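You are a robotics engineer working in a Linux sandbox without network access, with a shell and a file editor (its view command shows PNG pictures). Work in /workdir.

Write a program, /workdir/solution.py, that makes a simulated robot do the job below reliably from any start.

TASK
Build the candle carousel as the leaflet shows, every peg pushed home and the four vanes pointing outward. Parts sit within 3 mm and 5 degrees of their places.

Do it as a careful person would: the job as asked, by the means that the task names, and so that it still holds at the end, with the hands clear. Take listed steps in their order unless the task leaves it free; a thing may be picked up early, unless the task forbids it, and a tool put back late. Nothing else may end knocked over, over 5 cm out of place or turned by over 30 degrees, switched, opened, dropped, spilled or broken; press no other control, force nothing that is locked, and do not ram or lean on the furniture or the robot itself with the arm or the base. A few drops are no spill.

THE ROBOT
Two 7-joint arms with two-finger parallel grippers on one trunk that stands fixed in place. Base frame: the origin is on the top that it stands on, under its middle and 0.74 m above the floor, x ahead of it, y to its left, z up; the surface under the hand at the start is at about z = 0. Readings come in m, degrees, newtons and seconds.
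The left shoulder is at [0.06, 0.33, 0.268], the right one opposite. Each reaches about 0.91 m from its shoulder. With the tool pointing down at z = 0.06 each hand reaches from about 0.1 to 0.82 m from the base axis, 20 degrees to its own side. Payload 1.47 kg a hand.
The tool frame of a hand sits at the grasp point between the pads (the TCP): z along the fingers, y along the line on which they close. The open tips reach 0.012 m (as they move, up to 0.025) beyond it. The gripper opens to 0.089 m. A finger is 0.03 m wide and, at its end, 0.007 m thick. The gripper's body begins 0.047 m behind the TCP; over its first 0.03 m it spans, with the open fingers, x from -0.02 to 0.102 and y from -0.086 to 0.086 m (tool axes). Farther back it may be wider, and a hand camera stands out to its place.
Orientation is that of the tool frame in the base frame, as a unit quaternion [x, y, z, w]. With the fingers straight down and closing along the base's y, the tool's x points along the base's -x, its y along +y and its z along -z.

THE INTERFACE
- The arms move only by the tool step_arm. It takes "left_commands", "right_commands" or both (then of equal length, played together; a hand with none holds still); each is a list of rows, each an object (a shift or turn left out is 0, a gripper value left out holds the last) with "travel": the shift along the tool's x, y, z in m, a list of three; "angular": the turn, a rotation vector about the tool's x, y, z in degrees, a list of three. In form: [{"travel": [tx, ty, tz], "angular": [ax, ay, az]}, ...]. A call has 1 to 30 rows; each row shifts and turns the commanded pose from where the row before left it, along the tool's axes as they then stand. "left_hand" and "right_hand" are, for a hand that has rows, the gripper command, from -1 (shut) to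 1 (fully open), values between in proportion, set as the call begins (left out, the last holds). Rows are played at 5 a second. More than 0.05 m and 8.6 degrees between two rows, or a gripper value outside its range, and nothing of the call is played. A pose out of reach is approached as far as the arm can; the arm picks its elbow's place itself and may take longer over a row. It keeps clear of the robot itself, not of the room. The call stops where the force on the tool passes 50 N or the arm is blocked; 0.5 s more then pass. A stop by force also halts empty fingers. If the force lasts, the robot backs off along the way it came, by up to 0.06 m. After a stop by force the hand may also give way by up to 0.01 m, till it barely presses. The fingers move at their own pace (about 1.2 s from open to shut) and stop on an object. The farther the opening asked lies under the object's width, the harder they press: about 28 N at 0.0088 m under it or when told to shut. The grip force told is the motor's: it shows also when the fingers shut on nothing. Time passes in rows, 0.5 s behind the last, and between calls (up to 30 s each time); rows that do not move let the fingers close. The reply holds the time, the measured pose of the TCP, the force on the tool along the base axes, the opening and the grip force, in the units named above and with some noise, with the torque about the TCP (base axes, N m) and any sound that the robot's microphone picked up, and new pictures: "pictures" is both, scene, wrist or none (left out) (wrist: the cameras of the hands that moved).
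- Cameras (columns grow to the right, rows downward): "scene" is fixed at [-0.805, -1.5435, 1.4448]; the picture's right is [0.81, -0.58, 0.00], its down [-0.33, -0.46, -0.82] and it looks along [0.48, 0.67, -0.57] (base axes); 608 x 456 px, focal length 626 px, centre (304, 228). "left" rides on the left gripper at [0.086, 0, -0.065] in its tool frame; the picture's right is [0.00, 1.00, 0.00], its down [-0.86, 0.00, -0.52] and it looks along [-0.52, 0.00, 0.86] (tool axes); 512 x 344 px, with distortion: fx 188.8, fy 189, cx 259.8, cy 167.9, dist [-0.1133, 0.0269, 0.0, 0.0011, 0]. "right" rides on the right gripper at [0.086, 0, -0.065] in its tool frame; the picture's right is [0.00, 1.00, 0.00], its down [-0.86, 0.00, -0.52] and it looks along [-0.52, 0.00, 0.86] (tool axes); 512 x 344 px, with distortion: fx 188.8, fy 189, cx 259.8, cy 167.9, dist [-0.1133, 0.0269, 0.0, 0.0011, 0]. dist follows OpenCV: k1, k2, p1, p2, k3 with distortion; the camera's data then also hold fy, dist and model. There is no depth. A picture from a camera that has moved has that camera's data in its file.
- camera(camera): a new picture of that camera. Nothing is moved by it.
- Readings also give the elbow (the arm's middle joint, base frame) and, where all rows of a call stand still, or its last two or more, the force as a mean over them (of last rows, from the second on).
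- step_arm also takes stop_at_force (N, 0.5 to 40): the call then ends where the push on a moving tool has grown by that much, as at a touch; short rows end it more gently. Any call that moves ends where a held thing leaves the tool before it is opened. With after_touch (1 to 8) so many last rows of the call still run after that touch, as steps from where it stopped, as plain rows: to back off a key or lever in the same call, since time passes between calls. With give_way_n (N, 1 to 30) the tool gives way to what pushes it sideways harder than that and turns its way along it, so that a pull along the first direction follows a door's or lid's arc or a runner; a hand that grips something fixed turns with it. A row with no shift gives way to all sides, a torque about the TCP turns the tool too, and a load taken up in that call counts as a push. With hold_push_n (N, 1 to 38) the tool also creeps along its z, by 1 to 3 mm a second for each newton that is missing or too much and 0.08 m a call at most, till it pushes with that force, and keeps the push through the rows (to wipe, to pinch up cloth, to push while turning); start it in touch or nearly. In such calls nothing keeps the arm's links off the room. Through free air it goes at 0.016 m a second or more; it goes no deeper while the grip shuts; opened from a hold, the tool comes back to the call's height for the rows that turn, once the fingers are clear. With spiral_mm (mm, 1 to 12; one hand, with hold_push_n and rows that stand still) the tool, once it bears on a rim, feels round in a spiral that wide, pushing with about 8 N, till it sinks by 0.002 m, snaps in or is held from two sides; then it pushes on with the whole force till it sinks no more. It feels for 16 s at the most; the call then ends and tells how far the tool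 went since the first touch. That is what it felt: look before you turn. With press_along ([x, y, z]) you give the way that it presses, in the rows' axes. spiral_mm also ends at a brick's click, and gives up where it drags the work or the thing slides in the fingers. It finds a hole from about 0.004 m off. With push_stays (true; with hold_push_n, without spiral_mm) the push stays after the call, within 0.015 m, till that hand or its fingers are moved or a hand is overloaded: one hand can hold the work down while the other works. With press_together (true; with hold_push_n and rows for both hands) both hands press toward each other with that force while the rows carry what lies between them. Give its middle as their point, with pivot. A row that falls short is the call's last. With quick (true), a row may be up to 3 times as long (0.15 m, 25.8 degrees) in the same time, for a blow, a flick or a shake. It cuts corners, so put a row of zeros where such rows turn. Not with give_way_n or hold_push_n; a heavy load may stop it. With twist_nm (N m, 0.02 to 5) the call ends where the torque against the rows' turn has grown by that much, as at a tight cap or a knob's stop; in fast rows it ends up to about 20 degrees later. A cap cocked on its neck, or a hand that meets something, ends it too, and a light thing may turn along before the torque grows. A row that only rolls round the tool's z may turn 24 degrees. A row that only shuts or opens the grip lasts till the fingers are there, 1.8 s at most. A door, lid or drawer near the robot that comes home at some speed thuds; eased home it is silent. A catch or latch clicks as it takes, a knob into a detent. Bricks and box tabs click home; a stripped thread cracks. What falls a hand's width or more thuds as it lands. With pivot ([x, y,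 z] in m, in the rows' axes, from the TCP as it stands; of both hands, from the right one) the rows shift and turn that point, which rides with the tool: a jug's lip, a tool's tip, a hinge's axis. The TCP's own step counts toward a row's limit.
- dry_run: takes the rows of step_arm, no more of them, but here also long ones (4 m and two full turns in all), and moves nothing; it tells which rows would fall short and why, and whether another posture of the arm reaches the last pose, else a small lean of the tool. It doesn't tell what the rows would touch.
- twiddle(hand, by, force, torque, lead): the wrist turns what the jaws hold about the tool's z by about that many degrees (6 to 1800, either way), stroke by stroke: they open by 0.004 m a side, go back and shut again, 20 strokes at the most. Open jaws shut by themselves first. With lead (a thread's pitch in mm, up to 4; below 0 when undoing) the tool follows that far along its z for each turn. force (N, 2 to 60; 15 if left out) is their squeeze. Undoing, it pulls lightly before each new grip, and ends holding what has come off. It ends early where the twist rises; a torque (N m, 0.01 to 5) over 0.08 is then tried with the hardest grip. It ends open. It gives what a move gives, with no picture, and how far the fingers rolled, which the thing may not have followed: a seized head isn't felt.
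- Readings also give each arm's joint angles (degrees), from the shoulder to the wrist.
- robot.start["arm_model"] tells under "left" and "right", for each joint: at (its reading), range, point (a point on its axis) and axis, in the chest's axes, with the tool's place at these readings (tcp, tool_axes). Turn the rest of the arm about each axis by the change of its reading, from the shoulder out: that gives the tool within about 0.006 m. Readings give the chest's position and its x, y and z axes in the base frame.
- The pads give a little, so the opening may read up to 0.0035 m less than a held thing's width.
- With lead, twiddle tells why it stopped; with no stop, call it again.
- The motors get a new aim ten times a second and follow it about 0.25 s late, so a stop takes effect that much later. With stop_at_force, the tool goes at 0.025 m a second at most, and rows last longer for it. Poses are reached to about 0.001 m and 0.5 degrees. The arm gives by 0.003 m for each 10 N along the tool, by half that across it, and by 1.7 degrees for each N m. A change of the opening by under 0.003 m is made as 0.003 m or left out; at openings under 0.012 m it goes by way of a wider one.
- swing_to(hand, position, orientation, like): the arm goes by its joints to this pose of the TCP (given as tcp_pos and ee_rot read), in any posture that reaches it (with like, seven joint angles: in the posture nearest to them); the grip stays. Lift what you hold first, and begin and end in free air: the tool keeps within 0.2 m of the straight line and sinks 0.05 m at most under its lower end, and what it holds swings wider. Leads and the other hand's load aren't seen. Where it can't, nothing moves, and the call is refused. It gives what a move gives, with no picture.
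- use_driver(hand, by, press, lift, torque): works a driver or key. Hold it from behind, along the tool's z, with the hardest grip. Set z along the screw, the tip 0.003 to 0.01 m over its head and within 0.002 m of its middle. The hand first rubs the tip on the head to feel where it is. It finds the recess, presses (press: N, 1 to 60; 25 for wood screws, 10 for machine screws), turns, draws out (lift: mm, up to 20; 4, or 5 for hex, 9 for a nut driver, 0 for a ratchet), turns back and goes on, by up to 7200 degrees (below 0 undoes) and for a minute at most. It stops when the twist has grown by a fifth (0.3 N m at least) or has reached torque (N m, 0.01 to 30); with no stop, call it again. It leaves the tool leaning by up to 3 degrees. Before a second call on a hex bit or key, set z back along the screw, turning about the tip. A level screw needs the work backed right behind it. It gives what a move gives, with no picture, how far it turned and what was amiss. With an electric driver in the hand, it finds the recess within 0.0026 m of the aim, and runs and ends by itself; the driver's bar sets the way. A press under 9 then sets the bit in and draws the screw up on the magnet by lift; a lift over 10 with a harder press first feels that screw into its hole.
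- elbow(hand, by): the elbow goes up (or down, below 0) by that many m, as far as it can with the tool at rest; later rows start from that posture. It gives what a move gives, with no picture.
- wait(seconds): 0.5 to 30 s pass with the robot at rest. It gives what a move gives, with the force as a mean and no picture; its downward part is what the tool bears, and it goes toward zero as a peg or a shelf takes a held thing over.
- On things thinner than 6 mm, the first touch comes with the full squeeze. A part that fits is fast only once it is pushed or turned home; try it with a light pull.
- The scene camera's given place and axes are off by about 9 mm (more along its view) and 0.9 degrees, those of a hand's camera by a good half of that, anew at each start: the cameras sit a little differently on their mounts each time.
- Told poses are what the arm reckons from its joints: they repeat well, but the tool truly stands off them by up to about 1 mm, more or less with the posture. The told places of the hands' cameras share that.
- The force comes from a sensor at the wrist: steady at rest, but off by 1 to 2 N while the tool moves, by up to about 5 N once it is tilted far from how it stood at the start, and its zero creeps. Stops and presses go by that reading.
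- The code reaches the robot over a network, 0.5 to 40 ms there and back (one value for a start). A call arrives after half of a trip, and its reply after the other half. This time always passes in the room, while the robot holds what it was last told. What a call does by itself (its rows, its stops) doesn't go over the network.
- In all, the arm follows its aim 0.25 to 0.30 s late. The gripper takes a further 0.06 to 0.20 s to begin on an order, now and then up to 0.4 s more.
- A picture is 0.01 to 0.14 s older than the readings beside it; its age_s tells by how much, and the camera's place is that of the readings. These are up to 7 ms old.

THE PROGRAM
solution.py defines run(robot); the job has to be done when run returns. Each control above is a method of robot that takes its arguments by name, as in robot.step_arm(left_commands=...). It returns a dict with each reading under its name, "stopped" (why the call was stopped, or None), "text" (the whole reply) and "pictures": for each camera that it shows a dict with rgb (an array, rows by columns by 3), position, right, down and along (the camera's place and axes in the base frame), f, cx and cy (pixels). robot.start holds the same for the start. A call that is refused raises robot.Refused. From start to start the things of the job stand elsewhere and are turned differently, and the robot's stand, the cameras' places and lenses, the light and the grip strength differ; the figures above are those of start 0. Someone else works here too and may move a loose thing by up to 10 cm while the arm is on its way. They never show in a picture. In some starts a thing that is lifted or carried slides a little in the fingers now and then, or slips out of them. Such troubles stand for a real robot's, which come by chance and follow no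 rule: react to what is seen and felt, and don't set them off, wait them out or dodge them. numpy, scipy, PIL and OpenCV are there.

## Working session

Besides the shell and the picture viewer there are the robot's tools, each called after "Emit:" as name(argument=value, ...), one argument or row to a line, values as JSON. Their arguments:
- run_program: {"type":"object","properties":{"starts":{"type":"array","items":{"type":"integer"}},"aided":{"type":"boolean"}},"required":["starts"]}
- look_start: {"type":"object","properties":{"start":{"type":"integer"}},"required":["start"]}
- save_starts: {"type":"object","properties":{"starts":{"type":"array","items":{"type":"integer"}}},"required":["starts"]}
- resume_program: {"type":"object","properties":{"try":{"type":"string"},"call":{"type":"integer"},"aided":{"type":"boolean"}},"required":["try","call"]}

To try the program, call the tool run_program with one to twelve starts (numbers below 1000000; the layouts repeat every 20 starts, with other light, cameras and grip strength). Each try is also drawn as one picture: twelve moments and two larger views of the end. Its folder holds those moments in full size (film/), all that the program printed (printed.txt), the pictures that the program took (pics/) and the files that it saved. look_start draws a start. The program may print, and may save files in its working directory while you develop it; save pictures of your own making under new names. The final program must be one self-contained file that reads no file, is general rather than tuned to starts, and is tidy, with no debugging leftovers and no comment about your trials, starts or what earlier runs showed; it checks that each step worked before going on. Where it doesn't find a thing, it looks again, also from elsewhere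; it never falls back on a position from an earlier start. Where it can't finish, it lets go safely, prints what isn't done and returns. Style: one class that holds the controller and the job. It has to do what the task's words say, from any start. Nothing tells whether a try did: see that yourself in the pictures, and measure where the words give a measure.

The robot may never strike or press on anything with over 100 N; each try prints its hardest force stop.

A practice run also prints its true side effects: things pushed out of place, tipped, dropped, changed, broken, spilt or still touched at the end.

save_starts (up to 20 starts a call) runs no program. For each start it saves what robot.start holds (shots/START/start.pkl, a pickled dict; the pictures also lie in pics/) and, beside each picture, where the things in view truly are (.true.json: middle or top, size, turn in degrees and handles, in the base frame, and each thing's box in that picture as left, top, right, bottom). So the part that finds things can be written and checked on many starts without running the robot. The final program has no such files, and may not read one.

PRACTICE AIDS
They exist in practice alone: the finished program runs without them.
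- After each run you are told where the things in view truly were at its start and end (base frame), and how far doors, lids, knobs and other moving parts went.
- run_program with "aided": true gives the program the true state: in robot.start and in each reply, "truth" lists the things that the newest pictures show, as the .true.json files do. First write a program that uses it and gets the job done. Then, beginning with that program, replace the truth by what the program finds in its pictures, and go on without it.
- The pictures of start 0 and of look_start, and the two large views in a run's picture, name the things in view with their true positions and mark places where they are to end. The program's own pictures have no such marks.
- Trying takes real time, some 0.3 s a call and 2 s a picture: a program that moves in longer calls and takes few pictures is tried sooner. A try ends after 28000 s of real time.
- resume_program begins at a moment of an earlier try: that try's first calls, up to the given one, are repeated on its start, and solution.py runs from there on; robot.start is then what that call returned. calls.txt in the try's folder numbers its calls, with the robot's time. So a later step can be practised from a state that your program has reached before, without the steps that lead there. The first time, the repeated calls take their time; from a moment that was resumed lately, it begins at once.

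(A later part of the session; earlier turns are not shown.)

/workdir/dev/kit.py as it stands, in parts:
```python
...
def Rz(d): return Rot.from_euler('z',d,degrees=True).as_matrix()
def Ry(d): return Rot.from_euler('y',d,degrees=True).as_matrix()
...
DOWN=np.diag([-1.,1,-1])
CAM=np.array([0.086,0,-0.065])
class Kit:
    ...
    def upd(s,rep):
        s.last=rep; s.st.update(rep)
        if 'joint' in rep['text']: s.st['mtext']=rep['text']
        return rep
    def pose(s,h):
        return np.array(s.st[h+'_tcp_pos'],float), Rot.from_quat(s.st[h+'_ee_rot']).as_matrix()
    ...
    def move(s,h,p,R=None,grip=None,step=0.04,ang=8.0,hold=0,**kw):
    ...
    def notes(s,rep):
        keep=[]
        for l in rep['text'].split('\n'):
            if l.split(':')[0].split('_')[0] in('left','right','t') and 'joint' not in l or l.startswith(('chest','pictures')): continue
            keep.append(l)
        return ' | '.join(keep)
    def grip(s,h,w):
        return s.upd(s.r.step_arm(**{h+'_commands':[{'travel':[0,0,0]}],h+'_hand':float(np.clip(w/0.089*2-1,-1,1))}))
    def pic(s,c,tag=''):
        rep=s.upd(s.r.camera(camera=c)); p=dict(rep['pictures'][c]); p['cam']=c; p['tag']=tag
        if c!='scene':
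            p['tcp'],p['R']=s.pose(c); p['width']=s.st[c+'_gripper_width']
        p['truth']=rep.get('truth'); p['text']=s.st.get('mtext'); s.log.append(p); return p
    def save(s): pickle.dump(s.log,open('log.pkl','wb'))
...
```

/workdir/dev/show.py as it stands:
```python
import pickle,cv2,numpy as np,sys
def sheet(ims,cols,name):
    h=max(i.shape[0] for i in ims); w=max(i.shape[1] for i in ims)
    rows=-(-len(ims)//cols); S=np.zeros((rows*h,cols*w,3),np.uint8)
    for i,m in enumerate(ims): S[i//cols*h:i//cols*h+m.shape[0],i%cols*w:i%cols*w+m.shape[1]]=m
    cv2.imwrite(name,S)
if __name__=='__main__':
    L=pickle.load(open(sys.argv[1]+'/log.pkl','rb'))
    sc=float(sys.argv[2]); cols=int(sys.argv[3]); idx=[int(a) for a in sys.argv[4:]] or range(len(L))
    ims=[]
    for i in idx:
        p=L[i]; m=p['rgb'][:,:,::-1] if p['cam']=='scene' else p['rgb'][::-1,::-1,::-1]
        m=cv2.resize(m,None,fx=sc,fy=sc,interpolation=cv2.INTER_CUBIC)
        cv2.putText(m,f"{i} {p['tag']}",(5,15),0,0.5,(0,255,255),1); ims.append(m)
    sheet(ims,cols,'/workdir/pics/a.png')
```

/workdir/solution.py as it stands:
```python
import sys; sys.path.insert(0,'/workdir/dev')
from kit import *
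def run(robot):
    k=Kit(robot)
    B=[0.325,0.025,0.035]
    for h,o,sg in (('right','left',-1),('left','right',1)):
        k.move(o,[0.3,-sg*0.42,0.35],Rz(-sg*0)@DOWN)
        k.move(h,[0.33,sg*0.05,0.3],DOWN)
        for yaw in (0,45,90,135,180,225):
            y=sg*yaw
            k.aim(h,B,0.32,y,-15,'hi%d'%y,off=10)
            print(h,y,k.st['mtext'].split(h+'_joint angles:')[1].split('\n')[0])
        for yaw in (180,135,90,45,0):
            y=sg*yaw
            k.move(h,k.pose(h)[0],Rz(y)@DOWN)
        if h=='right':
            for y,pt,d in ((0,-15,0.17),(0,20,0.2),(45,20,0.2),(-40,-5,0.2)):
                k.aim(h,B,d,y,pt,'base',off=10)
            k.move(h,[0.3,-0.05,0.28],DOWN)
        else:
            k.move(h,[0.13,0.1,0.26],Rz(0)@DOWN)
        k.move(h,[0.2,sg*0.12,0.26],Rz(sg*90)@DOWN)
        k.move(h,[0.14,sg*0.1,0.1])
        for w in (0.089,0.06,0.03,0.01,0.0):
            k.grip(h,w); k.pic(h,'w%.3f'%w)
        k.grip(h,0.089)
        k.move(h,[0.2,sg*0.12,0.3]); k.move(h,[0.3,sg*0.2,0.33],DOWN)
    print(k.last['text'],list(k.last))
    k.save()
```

View /workdir/pics/a.png

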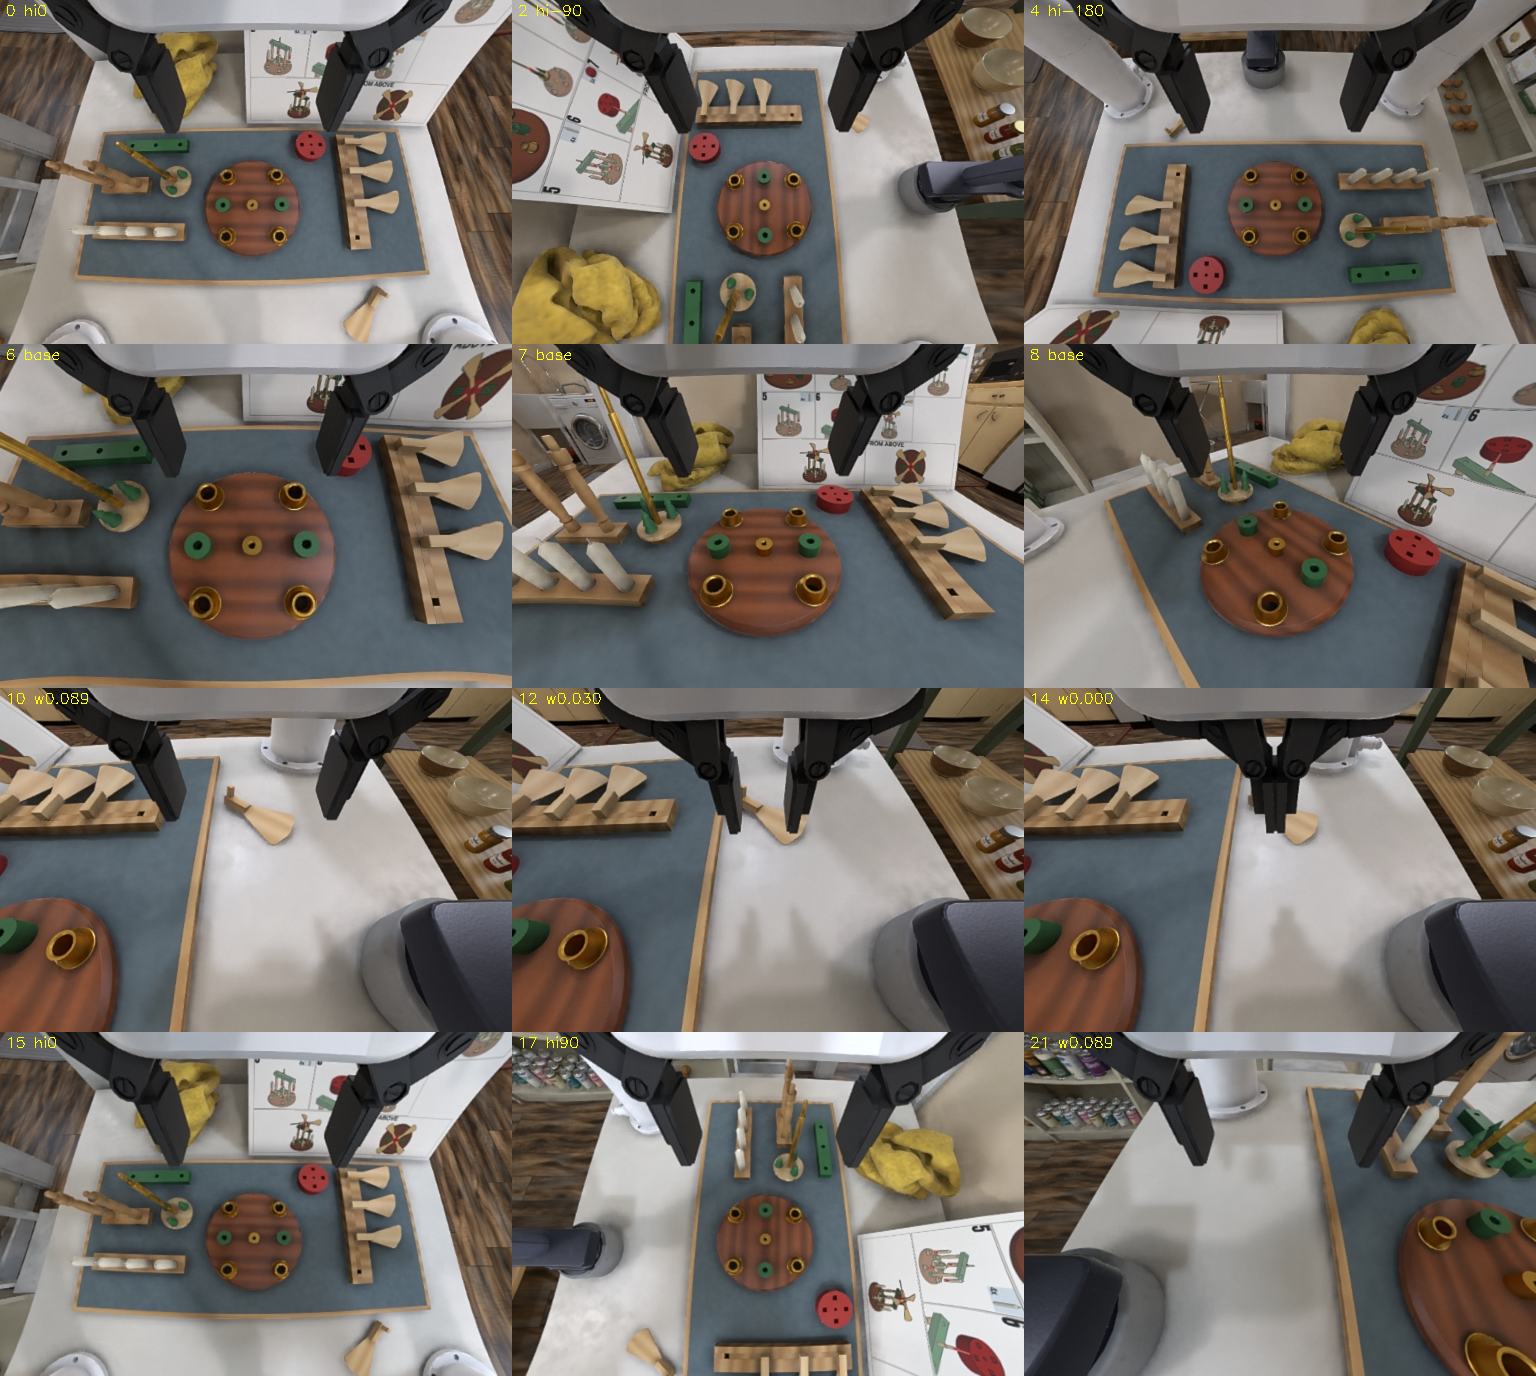

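```bash
cd /workdir; cat > dev/ba.py <<'E'
import pickle,numpy as np,cv2,sys,itertools
from scipy.spatial.transform import Rotation as Rot
from scipy.optimize import least_squares
np.set_printoptions(precision=3,suppress=True,linewidth=150)
L=pickle.load(open(sys.argv[1]+'/log.pkl','rb')); idx=[int(a) for a in sys.argv[2:]]
P=[L[i] for i in idx]
K=np.array([[188.8,0,259.8],[0,189,167.9],[0,0,1]]);D=np.array(P[0]['dist'])
sift=cv2.SIFT_create(contrastThreshold=0.015)
F=[]
for p in P:
    g=cv2.resize(cv2.cvtColor(p['rgb'],cv2.COLOR_RGB2GRAY),None,fx=2,fy=2,interpolation=cv2.INTER_CUBIC)
    k,d=sift.detectAndCompute(g,None); F.append(((np.array([a.pt for a in k])-0.25+0.5)/2-0.5,d))
def und(uv,K,D): return cv2.undistortPointsIter(uv[:,None].astype(float),K,D,None,None,(3,30,1e-9))[:,0]
def poly(R): 
    u,_,v=np.linalg.svd(R); return u@v
NOM=Rot.from_euler('zyx',[90,-31.13,0],degrees=True).as_matrix()
def cams(x,mode):
    out=[]
    for i,p in enumerate(P):
        Rc=poly(np.array([p['right'],p['down'],p['along']]).T); C=p['position']
        if mode=='tcp': C=p['tcp']+Rc@NOM.T@np.array([.086,0,-.065])
        C=C+Rc@NOM.T@x[:3]*1e-3; Rc=Rc@Rot.from_rotvec(x[3:6],degrees=True).as_matrix()
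        out.append((C,Rc))
    return out
M=[]
for i,j in itertools.combinations(range(len(P)),2):
    m=cv2.BFMatcher().knnMatch(F[i][1],F[j][1],k=2)
    m=[a for a,b in m if a.distance<0.72*b.distance]
    if m: M.append((i,j,F[i][0][[a.queryIdx for a in m]],F[j][0][[a.trainIdx for a in m]]))
def res(x,mode):
    cs=cams(x,mode); k=K.copy(); d=D.copy()
    if len(x)>6: k[0,0]+=x[6];k[1,1]+=x[7];k[0,2]+=x[8];k[1,2]+=x[9];d[0]+=x[10]*.01;d[1]+=x[11]*.01
    r=[]
    for i,j,a,b in M:
        da=np.c_[und(a,k,d),np.ones(len(a))]@cs[i][1].T; db=np.c_[und(b,k,d),np.ones(len(a))]@cs[j][1].T
        t=cs[j][0]-cs[i][0]; na=np.cross(t,db); nb=np.cross(t,da)
        e=(da*na).sum(1); g=np.sqrt(((na@cs[i][1])[:,:2]**2).sum(1)+((nb@cs[j][1])[:,:2]**2).sum(1))
        r.append(e/g*189)
    return np.concatenate(r)
for mode in('cam','tcp'):
  for n in (6,12):
    x=np.zeros(n)
    for sc in(3,1,0.3): x=least_squares(res,x,args=(mode,),loss='cauchy',f_scale=sc).x
    r=res(x,mode); print(mode,x,len(r),(abs(r)<1).sum(),np.median(abs(r[abs(r)<1.5])))
E
python3 dev/ba.py runs/005_start5 0 1 2 3 4 5 6 7 8 9 10; python3 dev/ba.py runs/005_start5 15 16 17 18 19 20 21;  python3 dev/ba.py runs/004_start9 0 1 2 3 4 5 6 7 8
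```

```text
Still running in the background as job /tmp/bash_jobs.1000/3eb914dc2e02 (pid 1203).
```

```bash
cat /tmp/bash_jobs.1000/3eb914dc2e02/stdout; top -bn1 | head -12
```

```text
top - 14:02:33 up 23 min,  0 users,  load average: 1.61, 1.36, 0.76
Tasks: 82 total, 2 running, 80 sleep, 0 d-sleep, 0 stopped, 0 zombie
%Cpu(s): 81.0 us,  0.0 sy,  0.0 ni, 19.0 id,  0.0 wa,  0.0 hi,  0.0 si,  0.0 st 
MiB Mem :   3984.7 total,   3611.1 free,    445.6 used,    102.5 buff/cache     
MiB Swap:      0.0 total,      0.0 free,      0.0 used.   3539.2 avail Mem 

  PID USER      PR  NI    VIRT    RES    SHR S  %CPU  %MEM     TIME+ COMMAND
 1206 agent     20   0  746020 266152  57860 R 157.6   6.5  13:58.31 python3.13
    1 root      10 -10   65036  12908  10036 S   0.0   0.3   0:04.40 process_a+
    2 root      20   0       0      0      0 S   0.0   0.0   0:00.00 kthreadd
    3 root      20   0       0      0      0 S   0.0   0.0   0:00.00 pool_work+
    4 root       0 -20       0      0      0 I   0.0   0.0   0:00.00 kworker/R+
```

```bash
kill -- -$(cat /tmp/bash_jobs.1000/3eb914dc2e02/pid); cd /workdir; python3 - <<'E'
s=open('dev/ba.py').read()
s=s.replace("    for sc in(3,1,0.3): x=least_squares(res,x,args=(mode,),loss='cauchy',f_scale=sc).x\n","""    for sc in(4,3,2,1,1,.5,.5,.3,.3,.3):
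        r=res(x,mode); J=np.array([(res(x+e*1e-3,mode)-r)/1e-3 for e in np.eye(n)]).T; w=1/(1+(r/sc)**2)**2
        x=x-np.linalg.solve(J.T@(J*w[:,None])+1e-3*np.eye(n),J.T@(w*r))
""")
s=s.replace("if a.distance<0.72*b.distance]","if a.distance<0.72*b.distance and np.linalg.norm(F[i][0][a.queryIdx]-F[j][0][a.trainIdx])>3]")
s=s.replace("def res(","print('matches',sum(len(m[2]) for m in M),flush=True)\ndef res(")
open('dev/ba.py','w').write(s)
E
export OMP_NUM_THREADS=1 OPENBLAS_NUM_THREADS=1; time timeout 100 python3 -u dev/ba.py runs/005_start5 0 1 2 3 4 5 6 7 8 9 10; timeout 100 python3 -u dev/ba.py runs/005_start5 15 16 17 18 19 20 21;  timeout 100 python3 -u dev/ba.py runs/004_start9 0 1 2 3 4 5 6 7 8
```

```text
matches 5910
cam [ 8.578  0.246 -6.793  0.096  0.047  0.597] 5910 3399 0.24353033638902422
cam [ 8.961  0.042 -8.296  0.21   0.006  0.538  0.362 -0.087 -0.322 -0.274  0.269 -0.087] 5910 3392 0.2282106740904663
tcp [ 8.736  0.176 -6.578  0.137  0.059  0.595] 5910 3402 0.24702332614218447
tcp [ 9.419 -0.153 -8.061  0.212 -0.017  0.56   0.99   0.567 -0.494 -0.234  0.106 -0.002] 5910 3407 0.23665312404910155
matches 2747
cam [ 5.365  2.951  7.222  0.265 -0.212 -0.069] 2747 1770 0.29071865604457275
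cam [ 41.899  -1.285 -10.886   0.736   0.138  -2.427  22.022  23.4    -2.101  -6.845   7.037   0.487] 2747 1826 0.22792059828322433
tcp [ 3.601  2.096  5.479  0.181 -0.094 -0.182] 2747 1748 0.3001400173905847
tcp [27.637  0.927 25.403 -0.635 -0.416 -0.409 20.951 23.181 -2.099 -5.251  0.356  0.599] 2747 1813 0.2493039934100031
matches 1530
cam [-11.782  -0.667  10.133   0.196  -0.231   0.463] 1530 695 0.17550538307954655
cam [-4.632 -0.724  2.684  1.138 -0.344  0.479  6.69   5.297 -0.589 -5.62  -0.604  0.57 ] 1530 672 0.15780177635493803
tcp [-11.287  -0.613  10.434   0.064  -0.207   0.459] 1530 693 0.20907129150004014
tcp [-3.22  -1.055 -0.074  1.179 -0.441  0.499  9.368  7.377 -1.65  -5.799 -1.185  0.983] 1530 670 0.17647724776273863
real	0m6.177s
user	0m7.899s
sys	0m0.234s
```

```bash
cd /workdir; cat > dev/geo.py <<'E'
import pickle,numpy as np,cv2,sys
from scipy.spatial.transform import Rotation as Rot
from show import sheet
np.set_printoptions(precision=2,suppress=True,linewidth=150)
NOM=Rot.from_euler('zyx',[90,-31.13,0],degrees=True).as_matrix()
def load(run): return pickle.load(open('/workdir/runs/'+run+'/log.pkl','rb'))
def cam(p,x):
    u,_,v=np.linalg.svd(np.array([p['right'],p['down'],p['along']]).T); Rc=u@v; x=np.array(x,float)
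    return p['position']+Rc@NOM.T@x[:3]*1e-3, Rc@Rot.from_rotvec(x[3:6],degrees=True).as_matrix()
def proj(p,x,X):
    C,R=cam(p,x); q=(X-C)@R; a=q[...,0]/q[...,2]; b=q[...,1]/q[...,2]; r=a*a+b*b
    k1,k2,p1,p2,_=p['dist']; g=1+k1*r+k2*r*r
    return np.stack([p['f']*(a*g+2*p1*a*b+p2*(r+2*a*a))+p['cx'],p['fy']*(b*g+p1*(r+2*b*b)+2*p2*a*b)+p['cy']],-1)
def plane(p,x,o,u,v,ur,vr,s=5,grid=10):
    """picture rectified on the plane o+a*u+b*v (mm)"""
    a,b=np.meshgrid(np.arange(ur[0],ur[1],1/s),np.arange(vr[1],vr[0],-1/s))
    X=(np.array(o)+a[...,None]*np.array(u)+b[...,None]*np.array(v))*1e-3
    uv=proj(p,x,X).astype(np.float32)
    m=cv2.remap(p['rgb'][:,:,::-1].copy(),uv[...,0],uv[...,1],cv2.INTER_CUBIC)
    m=(255*(m/255.)**0.75).astype(np.uint8); g=m.copy()
    for t in range(-400,400,grid):
        if ur[0]<t<ur[1]: c=int((t-ur[0])*s); cv2.line(g,(c,0),(c,9999),(255,255,0),1); 
        if vr[0]<t<vr[1]: c=int((vr[1]-t)*s); cv2.line(g,(0,c),(9999,c),(255,255,0),1); 
    m=cv2.addWeighted(m,.75,g,.25,0)
    for t in range(-400,400,grid):
        if ur[0]<t<ur[1]: cv2.putText(m,str(t),(int((t-ur[0])*s)-6,10),0,.35,(0,255,255))
        if vr[0]<t<vr[1]: cv2.putText(m,str(t),(0,int((vr[1]-t)*s)+4),0,.35,(0,255,255))
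    return m
E
cd dev; python3 - <<'E'
from geo import *
L=load('005_start5'); x=[8.6,.25,-6.8,.1,.05,.6]
L9=load('004_start9'); x9=[-11.8,-.67,10.1,.2,-.23,.46]
sheet([plane(L[6],x,[325,25,43],[0,-1,0],[1,0,0],(-75,75),(-70,70)),
plane(L[7],x,[325,25,0],[0,-1,0],[0,0,1],(-75,75),(-30,70)),
plane(L9[4],x9,[325,-203,37],[0,-1,0],[1,0,0],(-75,75),(-70,70)),
plane(L9[5],x9,[320,-203,0],[0,-1,0],[0,0,1],(-75,75),(-10,70))],2,'../pics/a.png')
E
```

```text
(no output)
```

View /workdir/pics/a.png

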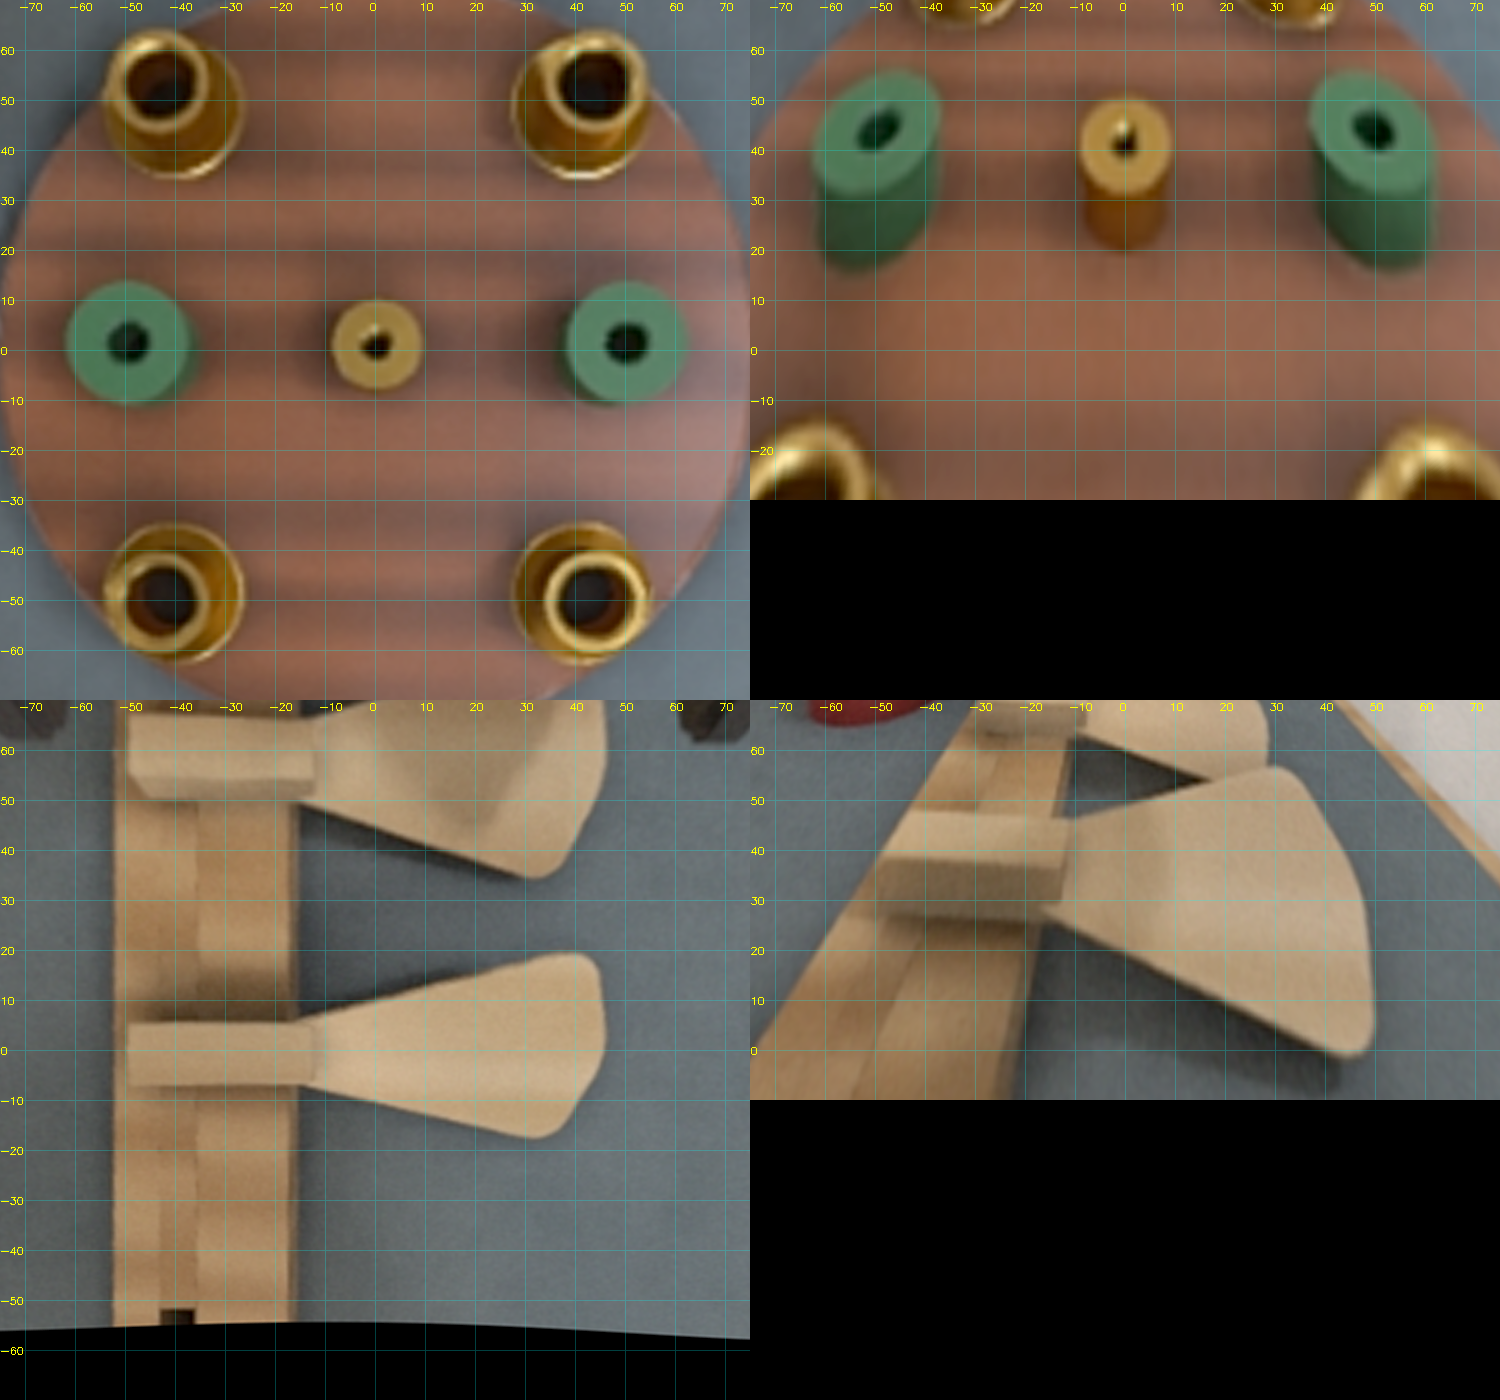

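```bash
cd /workdir; cat >> dev/kit.py <<'E'
    def go(s,h,p,yaw,pitch=0,**kw):
        """move with the yaw unwrapped inside the wrist's range"""
        p0,R0=s.pose(h); sg=1 if h=='left' else -1
        y0=np.degrees(np.arctan2(-R0[0,1],R0[1,1])); y0=sg*((sg*y0+45)%360-45)
        n=int(abs(yaw-y0)//120)+1
        for i in range(1,n+1):
            r=s.move(h,p0+(np.array(p)-p0)*i/n,Rz(y0+(yaw-y0)*i/n)@Ry(-pitch)@DOWN,**kw)
        return r
    def fine(s,h,p,R=None):
        if R is None: R=s.pose(h)[1]
        return s.move(h,p,R,step=0.01,ang=2,hold=2)
    def say(s,h,tag=''):
        print(tag,'t',s.st['t'],'p',np.array(s.st[h+'_tcp_pos'])*1000,'q',s.st[h+'_ee_rot'],'F',s.st[h+'_ft_force'],'M',s.st[h+'_moment'],'w',s.st[h+'_gripper_width'],s.st[h+'_gripper_force'],s.notes(s.last).split('joints allow')[0][:300])
    def tell(s,name):
        for t in s.last.get('truth') or []:
            if name in t['name']: print('   ',t['name'],t['centre'],t['yaw'],t['tilt'],t['foot_top_z'])
    def probe(s,h,n,d,fmax=35):
        for i in range(n):
            R=s.pose(h)[1]
            s.upd(s.r.step_arm(**{h+'_commands':[{'travel':(R.T@[0,0,-d]).tolist()}]+[{'travel':[0,0,0]}]*2})); s.say(h)
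            if s.st[h+'_ft_force'][2]>fmax or s.last['stopped']: break
E
cat > dev/e4.py <<'E'
import sys; sys.path.insert(0,'/workdir/dev')
from kit import *
def run(robot):
    k=Kit(robot); h='left'
    Rs=Rz(90)@Ry(-59)@DOWN
    Rs=Rz(50)@Ry(-50)@DOWN
    k.move('right',[0.3,-0.2,0.3],DOWN)
    k.upd(robot.swing_to(hand='right',position=list(np.array([0.22,-0.13,0.13])-Rs@CAM),orientation=Rot.from_matrix(Rs).as_quat().tolist())); k.say('right'); print(k.st['right_joint angles'])
    def pick(p,yaw,name):
        k.go(h,[p[0],p[1],0.33],yaw); k.grip(h,0.035); k.fine(h,[p[0],p[1],p[2]+0.04],Rz(yaw)@DOWN); k.fine(h,p,Rz(yaw)@DOWN); k.pic(h,'open'); k.grip(h,0); k.say(h,'grip')
        k.move(h,np.array(p)+[0,0,0.02],step=0.005); k.say(h,'lift'); k.move(h,[p[0],p[1],0.36]); k.pic(h,name); k.tell(name)
    pick([0.37,0.165,0.172],0,'spindle')
    k.go(h,[0.325,0.025,0.33],0); k.fine(h,[0.325,0.025,0.27],DOWN); k.pic('right','spindle'); k.pic(h); k.tell('spindle')
    k.fine(h,[0.325,0.025,0.208],DOWN); k.pic('right','spindle'); k.pic(h); k.tell('spindle'); k.say(h)
    k.probe(h,14,0.002); k.pic('right'); k.tell('spindle')
    k.grip(h,0.035); k.say(h); k.move(h,[0.325,0.025,0.3]); k.pic('right'); k.tell('spindle'); k.tell('base')
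    for y,ty,yaw in ((0.24,-0.025,90),(0.295,0.075,270)):
        pick([0.365,y,0.13],0,'pillar')
        k.go(h,[0.325,ty,0.36],yaw); k.fine(h,[0.325,ty,0.2],Rz(yaw)@DOWN);  k.pic('right','pillar'); k.pic(h); k.tell('pillar')
        k.fine(h,[0.325,ty,0.164],Rz(yaw)@DOWN); k.pic(h); k.say(h)
        k.probe(h,16,0.002); k.pic('right'); k.tell('pillar')
        k.grip(h,0.035); k.say(h); k.move(h,[0.325,ty,0.3]); k.pic('right'); k.tell('pillar'); k.tell('base')
    k.save()
E
cp dev/e4.py solution.py
```

```text
(no output)
```

Emit:
run_program(
  starts=[5],
  aided=true,
)

```text
start 5: the program ran to its end; ended at 140 s after 108 calls; force stops 0; side effects: none; picture: runs/006_start5/film.png
truly, at the start (base frame, m): carousel base middle [0.325, 0.025, 0.028], turned -90.0 degrees; tree spindle middle [0.37, 0.165, 0.102], turned -90.0 degrees; turned pillar middle [0.365, 0.24, 0.082], turned -90.0 degrees; turned pillar middle [0.365, 0.295, 0.082], turned -90.0 degrees; yoke bar middle [0.445, 0.215, 0.02], turned -90.0 degrees; rotor hub middle [0.44, -0.09, 0.022], turned -90.0 degrees; wooden vane middle [0.134, -0.174, 0.011], turned 141.0 degrees; wooden vane middle [0.325, -0.203, 0.028], turned -90.0 degrees; wooden vane middle [0.385, -0.203, 0.028], turned -90.0 degrees; wooden vane middle [0.445, -0.203, 0.028], turned -90.0 degrees; carousel candle middle [0.28, 0.165, 0.05], turned -90.0 degrees; carousel candle middle [0.28, 0.21, 0.05], turned -90.0 degrees; carousel candle middle [0.28, 0.255, 0.05], turned -90.0 degrees; carousel candle middle [0.28, 0.3, 0.05], turned -90.0 degrees; leaflet middle [0.6, -0.175, 0.133], turned -90.0 degrees; parts board middle [0.34, 0.025, 0.014], turned -90.0 degrees
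truly, at the end (base frame, m): carousel base middle [0.325, 0.025, 0.028], turned -90.0 degrees; tree spindle middle [0.325, 0.025, 0.118], turned -90.0 degrees; turned pillar middle [0.325, -0.025, 0.098], turned 1.0 degrees; turned pillar middle [0.325, 0.075, 0.098], turned -169.0 degrees; yoke bar middle [0.445, 0.215, 0.02], turned -90.0 degrees; rotor hub middle [0.44, -0.09, 0.022], turned -90.0 degrees; wooden vane middle [0.134, -0.174, 0.011], turned 141.0 degrees; wooden vane middle [0.325, -0.203, 0.027], turned -90.0 degrees; wooden vane middle [0.385, -0.203, 0.027], turned -90.0 degrees; wooden vane middle [0.445, -0.203, 0.027], turned -90.0 degrees; carousel candle middle [0.28, 0.165, 0.05], turned -90.0 degrees; carousel candle middle [0.28, 0.21, 0.05], turned -90.0 degrees; carousel candle middle [0.28, 0.255, 0.05], turned -90.0 degrees; carousel candle middle [0.28, 0.3, 0.05], turned -90.0 degrees; parts board middle [0.34, 0.025, 0.014], turned -90.0 degrees; leaflet middle [0.6, -0.175, 0.133], turned -90.0 degrees
oint angles: [84.3, -37.8, -50.9, 166.7, -134.4, 15.4, -72.5] | left 
 t 131.1 p [328.4  69.9 154.6] q [0.709, 0.705, -0.002, 0.004] F [-3.0, -2.1, 22.3] M [-0.11, 0.38, 0.03] w 0.0157 27.8 left_joint angles: [16.5, -14.5, 27.0, 143.5, 9.0, 49.3, 126.7] | right_joint angles: [84.3, -37.8, -50.9, 166.7, -134.4, 15.4, -72.5] | left 
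 t 132.2 p [328.   70.  152.6] q [0.708, 0.706, -0.003, 0.005] F [-3.5, -1.9, 22.5] M [-0.14, 0.37, 0.03] w 0.0157 28.0 left_joint angles: [16.5, -14.4, 27.0, 143.7, 9.0, 49.0, 126.7] | right_joint angles: [84.3, -37.8, -50.9, 166.7, -134.4, 15.4, -72.5] | left 
 t 133.4 p [325.4  74.4 137.8] q [0.707, 0.707, 0.001, 0.0] F [1.3, 0.9, -0.1] M [-0.05, -0.12, 0.01] w 0.0157 27.1 left_joint angles: [16.3, -13.3, 27.6, 145.4, 8.2, 46.7, 127.6] | right_joint angles: [84.3, -37.8, -50.9, 166.7, -134.4, 15.4, -72.5] | left 
 t 134.6 p [325.7  74.2 137.6] q [0.707, 0.707, 0.001, -0.001] F [-0.2, 1.4, 4.7] M [0.03, 0.06, 0.0] w 0.0157 27.8 left_joint angles: [16.2, -13.0, 27.6, 145.2, 8.1, 46.8, 127.6] | right_joint angles: [84.3, -37.8, -50.9, 166.7, -134.4, 15.4, -72.5] | left 
 t 135.7 p [325.8  74.2 137.6] q [0.707, 0.707, 0.001, 0.0] F [-0.9, 1.6, 8.9] M [0.06, 0.15, 0.01] w 0.0157 28.0 left_joint angles: [16.2, -13.1, 27.5, 145.2, 8.2, 46.8, 127.5] | right_joint angles: [84.3, -37.8, -50.9, 166.7, -134.4, 15.4, -72.5] | left 
 t 136.9 p [326.4  73.8 137.7] q [0.708, 0.706, 0.0, -0.001] F [-2.2, 2.4, 13.1] M [0.11, 0.22, -0.01] w 0.0157 28.1 left_joint angles: [16.2, -12.9, 27.5, 145.1, 8.1, 46.8, 127.5] | right_joint angles: [84.3, -37.8, -50.9, 166.7, -134.4, 15.4, -72.5] | left 
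    turned pillar [0.325, -0.025, 0.098] 1.0 0 [0.029, 0.167]
    turned pillar [0.325, 0.075, 0.098] -169.0 0 [0.029, 0.167]
 t 138.7 p [326.3  74.  137.7] q [0.707, 0.707, 0.0, -0.001] F [0.0, 0.2, 0.2] M [-0.03, 0.0, 0.0] w 0.0353 0.1 left_joint angles: [16.2, -13.0, 27.6, 145.2, 8.2, 46.8, 127.5] | right_joint angles: [84.3, -37.8, -50.9, 166.7, -134.4, 15.4, -72.5] | left 
SHORT left [0.325 0.075 0.3  ] [0.3239 0.0762 0.2944] left_joint angles: [16.0, -24.2, 23.3, 127.4, 9.6, 75.2, 124.8] | right_joint angles: [84.3, -37.8, -50.9, 166.7, -134.4, 15.4, -72.5] | left joints allow a turn about the tool's z of: [320.0, -90.0] [16.0, -24.2, 23.3, 127.4, 9.6, 75.2, 124.8]
    turned pillar [0.325, -0.025, 0.098] 1.0 0 [0.029, 0.167]
    turned pillar [0.325, 0.075, 0.098] -169.0 0 [0.029, 0.167]
    carousel base [0.325, 0.025, 0.028] -90.0 0 [0.012, 0.043]
```

```bash
cd /workdir; sed -i "s/if l.split(':')\[0\].split('_')\[0\] in('left','right','t') and 'joint' not in l or/if l.split(':')[0].split('_')[0] in('left','right','t') or 'joints allow' in l or/" dev/kit.py; sed -e 's/left_joint angles.*//' runs/006_start5/printed.txt | cut -c1-170;  python3 dev/show.py runs/006_start5 1 3 1 2 3 4 5 7 9 10 11 12 16 20
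```

```text
 t 4.6 p [287.2 -49.7 153.5] q [-0.381, 0.822, 0.179, 0.383] F [-0.2, 0.1, -0.4] M [0.03, -0.04, -0.03] w 0.0888 0.1 
[84.4, -37.9, -51.0, 166.8, -134.4, 15.5, -72.5]
grip t 13.9 p [370.8 164.4 172.2] q [-0.001, 1.0, -0.002, -0.003] F [0.2, 0.1, 0.3] M [-0.05, 0.04, 0.01] w 0.0081 27.7 
lift t 15.3 p [370.4 164.7 191.9] q [0.0, 1.0, -0.002, -0.003] F [-0.2, 0.1, -0.7] M [-0.02, -0.02, 0.01] w 0.0081 28.0 
    tree spindle [0.368, 0.166, 0.29] -90.0 0 [0.2, 0.38]
    tree spindle [0.325, 0.028, 0.199] -90.0 1 [0.109, 0.29]
    tree spindle [0.324, 0.026, 0.138] -90.0 0 [0.048, 0.228]
 t 23.0 p [325.2  25.2 208.6] q [-0.001, 1.0, -0.001, -0.002] F [0.2, 0.1, -0.8] M [-0.02, 0.03, 0.01] w 0.0081 28.2 taken
 t 24.2 p [325.5  24.8 206.4] q [-0.001, 1.0, -0.001, -0.002] F [0.1, 0.4, -0.8] M [-0.07, 0.03, 0.01] w 0.0081 28.3 
 t 25.4 p [325.6  24.7 204.1] q [-0.001, 1.0, -0.001, -0.002] F [0.1, 0.1, 0.0] M [-0.02, 0.02, 0.01] w 0.0081 27.7 
 t 26.6 p [325.4  24.5 202.5] q [-0.001, 1.0, -0.001, -0.002] F [0.2, -0.1, -0.7] M [0.0, 0.04, 0.01] w 0.0081 27.8 
 t 27.7 p [325.6  24.8 200.3] q [-0.001, 1.0, -0.001, -0.002] F [0.2, 0.1, -0.6] M [-0.02, 0.03, 0.01] w 0.0081 28.0 
 t 28.9 p [325.4  24.5 198.7] q [-0.001, 1.0, -0.001, -0.002] F [-0.4, 0.2, -0.1] M [-0.1, -0.06, 0.01] w 0.0081 28.3 
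 t 30.1 p [325.5  24.5 196.6] q [-0.001, 1.0, -0.002, -0.002] F [-0.1, 0.1, -0.4] M [-0.1, -0.04, 0.01] w 0.0081 27.6 
 t 31.2 p [325.6  24.5 194.6] q [-0.001, 1.0, -0.001, -0.002] F [-0.3, 0.2, -0.2] M [-0.03, -0.03, 0.02] w 0.0081 28.2 
 t 32.4 p [325.5  24.4 192.2] q [-0.002, 1.0, -0.001, -0.002] F [0.1, -0.1, -0.5] M [-0.02, 0.02, 0.01] w 0.0081 27.7 
 t 33.5 p [325.3  24.5 190.7] q [-0.001, 1.0, -0.001, -0.002] F [0.1, -0.3, -0.5] M [0.0, 0.01, 0.01] w 0.0081 28.3 
 t 34.7 p [325.5  24.5 188.2] q [-0.002, 1.0, -0.001, -0.002] F [0.0, 0.0, -0.2] M [-0.06, 0.03, 0.01] w 0.0081 27.8 
 t 35.9 p [325.8  24.  188.2] q [-0.001, 1.0, -0.001, -0.003] F [-0.4, 0.6, 4.0] M [0.02, 0.09, 0.01] w 0.0081 28.3 
 t 37.0 p [325.9  23.6 188.4] q [-0.001, 1.0, -0.002, -0.002] F [-0.4, 0.7, 7.5] M [0.08, 0.1, 0.0] w 0.0081 28.1 
 t 38.2 p [326.7  22.7 188.6] q [-0.001, 1.0, -0.002, -0.001] F [-0.4, 1.1, 10.9] M [0.13, 0.09, 0.01] w 0.0081 28.2 
 t 39.4 p [327.   22.  188.4] q [-0.001, 1.0, -0.002, 0.0] F [-0.6, 1.3, 14.2] M [0.19, 0.08, 0.01] w 0.0081 28.3 
    tree spindle [0.326, 0.024, 0.118] -90.0 1 [0.027, 0.209]
 t 41.2 p [326.9  22.4 188.4] q [-0.001, 1.0, -0.001, -0.001] F [0.3, -0.1, 0.0] M [0.0, 0.06, 0.01] w 0.0347 0.1 
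SHORT left [0.325 0.025 0.3  ] [0.3228 0.0271 0.2924] 
    tree spindle [0.325, 0.025, 0.118] -90.0 0 [0.028, 0.208]
    carousel base [0.325, 0.025, 0.028] -90.0 0 [0.012, 0.043]
grip t 54.2 p [365.2 240.  130.6] q [0.0, 1.0, 0.001, -0.001] F [0.3, 0.2, 0.4] M [-0.05, 0.05, 0.01] w 0.0157 28.0 
lift t 55.5 p [364.7 240.1 149.7] q [0.0, 1.0, 0.001, -0.001] F [0.0, 0.2, -0.4] M [-0.03, 0.01, 0.01] w 0.0157 27.6 
    turned pillar [0.364, 0.241, 0.31] -90.0 0 [0.241, 0.379]
    turned pillar [0.365, 0.295, 0.082] -90.0 0 [0.013, 0.151]
    turned pillar [0.325, -0.023, 0.151] 0.0 1 [0.082, 0.221]
    turned pillar [0.365, 0.295, 0.082] -90.0 0 [0.013, 0.151]
 t 66.4 p [325.1 -25.2 163.6] q [0.708, -0.706, 0.001, -0.001] F [0.3, 0.1, -0.3] M [-0.01, 0.05, 0.01] w 0.0157 27.8 taken
 t 67.5 p [325.3 -24.9 161. ] q [-0.705, 0.71, -0.001, 0.002] F [0.2, 0.2, 0.4] M [-0.04, 0.04, 0.01] w 0.0157 27.9 
 t 68.7 p [325.6 -25.3 160.6] q [-0.705, 0.71, 0.001, 0.002] F [-0.5, 0.8, 3.2] M [0.06, 0.06, 0.01] w 0.0157 27.5 
 t 69.9 p [325.8 -26.1 161.1] q [-0.705, 0.71, 0.001, 0.002] F [-0.7, 0.9, 5.5] M [0.11, 0.13, 0.01] w 0.0157 28.2 
 t 71.0 p [326.  -26.6 160.8] q [-0.705, 0.71, -0.001, 0.001] F [-0.9, 0.8, 8.6] M [0.12, 0.1, 0.01] w 0.0157 27.9 
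 t 72.2 p [326.2 -28.2 160.4] q [-0.705, 0.71, -0.002, -0.001] F [-1.6, 0.4, 11.5] M [0.07, 0.2, 0.03] w 0.0157 27.7 
 t 73.4 p [326.3 -28.4 160.3] q [-0.705, 0.71, -0.003, -0.001] F [-1.6, 0.4, 14.7] M [0.11, 0.2, 0.02] w 0.0157 27.9 
 t 74.5 p [326.8 -29.5 160.3] q [-0.704, 0.71, -0.004, -0.001] F [-1.3, -1.1, 13.8] M [-0.1, 0.21, 0.02] w 0.0157 28.0 
 t 75.7 p [325.2 -25.  147.9] q [-0.705, 0.71, 0.001, 0.002] F [0.4, 0.3, -0.2] M [0.01, 0.11, 0.0] w 0.0157 28.7 
 t 76.8 p [325.5 -25.5 146.9] q [-0.705, 0.71, 0.001, 0.002] F [0.1, 0.9, 2.4] M [-0.03, 0.12, 0.0] w 0.0157 27.8 
 t 78.0 p [325.8 -26.1 146.6] q [-0.705, 0.71, 0.001, 0.002] F [-0.3, 1.2, 6.2] M [0.06, 0.21, 0.01] w 0.0157 27.8 
 t 79.2 p [325.8 -26.4 146.6] q [-0.705, 0.71, 0.0, 0.001] F [-0.5, 2.4, 9.6] M [0.03, 0.22, 0.01] w 0.0157 27.9 
 t 80.3 p [326.1 -27.  146.8] q [-0.705, 0.71, -0.001, 0.001] F [-1.2, 2.8, 13.2] M [0.12, 0.24, 0.0] w 0.0157 28.2 
 t 81.5 p [326.5 -27.1 146.8] q [-0.705, 0.71, -0.001, 0.0] F [-2.3, 3.0, 16.6] M [0.1, 0.29, 0.01] w 0.0157 27.6 
 t 82.7 p [326.7 -28.3 146.6] q [-0.704, 0.71, -0.004, -0.001] F [-2.7, 2.9, 19.4] M [0.04, 0.28, 0.0] w 0.0157 27.9 
 t 83.8 p [326.9 -29.2 146.1] q [-0.704, 0.71, -0.004, -0.003] F [-3.2, 2.7, 22.0] M [0.04, 0.31, 0.01] w 0.0157 28.3 
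 t 85.0 p [326.9 -29.6 145.5] q [-0.704, 0.71, -0.005, -0.004] F [-3.5, 2.0, 22.6] M [-0.02, 0.34, 0.02] w 0.0157 27.6 
    turned pillar [0.326, -0.028, 0.098] 1.0 2 [0.029, 0.168]
    turned pillar [0.365, 0.295, 0.082] -90.0 0 [0.013, 0.151]
 t 87.0 p [326.5 -29.2 145.5] q [-0.704, 0.71, -0.004, -0.004] F [0.1, 0.1, -0.1] M [-0.03, 0.01, 0.0] w 0.0344 0.0 
SHORT left [ 0.325 -0.025  0.3  ] [ 0.3237 -0.0229  0.2856] 
    turned pillar [0.325, -0.025, 0.098] 1.0 0 [0.029, 0.167]
    turned pillar [0.365, 0.295, 0.082] -90.0 0 [0.013, 0.151]
    carousel base [0.325, 0.025, 0.028] -90.0 0 [0.012, 0.043]
grip t 100.0 p [365.2 294.9 129.2] q [0.0, 1.0, -0.001, 0.004] F [-0.3, 0.4, -0.1] M [-0.09, -0.04, 0.01] w 0.0157 28.3 
lift t 101.5 p [365.7 294.7 150.6] q [0.0, 1.0, -0.002, 0.004] F [-0.3, 0.2, -0.4] M [-0.04, -0.04, 0.0] w 0.0157 28.2 
    turned pillar [0.325, -0.025, 0.098] 1.0 0 [0.029, 0.167]
    turned pillar [0.366, 0.295, 0.313] -90.0 0 [0.244, 0.382]
    turned pillar [0.325, -0.025, 0.098] 1.0 0 [0.029, 0.167]
    turned pillar [0.325, 0.077, 0.152] -180.0 1 [0.083, 0.221]
 t 118.3 p [325.4  74.9 163.8] q [0.708, 0.706, 0.002, 0.001] F [0.0, 0.3, -0.3] M [-0.04, 0.01, 0.01] w 0.0157 28.0 taken
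 t 119.4 p [325.5  75.  161.8] q [0.708, 0.706, 0.002, 0.001] F [0.2, 0.0, 0.0] M [-0.01, 0.03, 0.0] w 0.0157 27.7 
 t 120.6 p [325.4  74.9 159.6] q [0.708, 0.706, 0.002, 0.001] F [0.2, 0.1, 0.2] M [-0.04, 0.03, 0.0] w 0.0157 28.3 
 t 121.8 p [325.7  74.7 159.6] q [0.708, 0.706, 0.002, -0.001] F [-0.5, 0.8, 4.2] M [0.06, 0.15, 0.01] w 0.0157 28.1 
 t 122.9 p [326.2  73.8 159.8] q [0.708, 0.706, 0.002, -0.001] F [-1.6, 1.2, 8.1] M [0.08, 0.23, 0.01] w 0.0157 28.0 
 t 124.1 p [326.5  73.3 159.7] q [0.708, 0.706, 0.001, 0.0] F [-2.0, 1.0, 11.6] M [0.12, 0.27, 0.02] w 0.0157 27.7 
 t 125.3 p [326.8  72.8 159.4] q [0.708, 0.706, 0.002, 0.001] F [-2.4, 1.0, 14.9] M [0.12, 0.29, 0.02] w 0.0157 28.1 
 t 126.4 p [327.1  72.2 159.5] q [0.708, 0.706, 0.001, 0.003] F [-2.8, 0.4, 18.3] M [0.08, 0.34, 0.02] w 0.0157 27.8 
 t 127.6 p [328.1  71.  159. ] q [0.708, 0.706, -0.001, 0.001] F [-3.1, -0.4, 19.8] M [0.01, 0.39, 0.03] w 0.016 28.2 
 t 128.8 p [328.2  70.2 158.7] q [0.708, 0.706, -0.001, 0.004] F [-3.1, -1.2, 22.5] M [0.0, 0.36, 0.02] w 0.016 27.7 
 t 129.9 p [328.1  69.9 156.7] q [0.709, 0.705, -0.003, 0.005] F [-3.1, -2.4, 22.2] M [-0.1, 0.37, 0.03] w 0.0157 28.1 
 t 131.1 p [328.4  69.9 154.6] q [0.709, 0.705, -0.002, 0.004] F [-3.0, -2.1, 22.3] M [-0.11, 0.38, 0.03] w 0.0157 27.8 
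 t 132.2 p [328.   70.  152.6] q [0.708, 0.706, -0.003, 0.005] F [-3.5, -1.9, 22.5] M [-0.14, 0.37, 0.03] w 0.0157 28.0 
 t 133.4 p [325.4  74.4 137.8] q [0.707, 0.707, 0.001, 0.0] F [1.3, 0.9, -0.1] M [-0.05, -0.12, 0.01] w 0.0157 27.1 
 t 134.6 p [325.7  74.2 137.6] q [0.707, 0.707, 0.001, -0.001] F [-0.2, 1.4, 4.7] M [0.03, 0.06, 0.0] w 0.0157 27.8 
 t 135.7 p [325.8  74.2 137.6] q [0.707, 0.707, 0.001, 0.0] F [-0.9, 1.6, 8.9] M [0.06, 0.15, 0.01] w 0.0157 28.0 
 t 136.9 p [326.4  73.8 137.7] q [0.708, 0.706, 0.0, -0.001] F [-2.2, 2.4, 13.1] M [0.11, 0.22, -0.01] w 0.0157 28.1 
    turned pillar [0.325, -0.025, 0.098] 1.0 0 [0.029, 0.167]
    turned pillar [0.325, 0.075, 0.098] -169.0 0 [0.029, 0.167]
 t 138.7 p [326.3  74.  137.7] q [0.707, 0.707, 0.0, -0.001] F [0.0, 0.2, 0.2] M [-0.03, 0.0, 0.0] w 0.0353 0.1 
SHORT left [0.325 0.075 0.3  ] [0.3239 0.0762 0.2944] 
    turned pillar [0.325, -0.025, 0.098] 1.0 0 [0.029, 0.167]
    turned pillar [0.325, 0.075, 0.098] -169.0 0 [0.029, 0.167]
    carousel base [0.325, 0.025, 0.028] -90.0 0 [0.012, 0.043]
```

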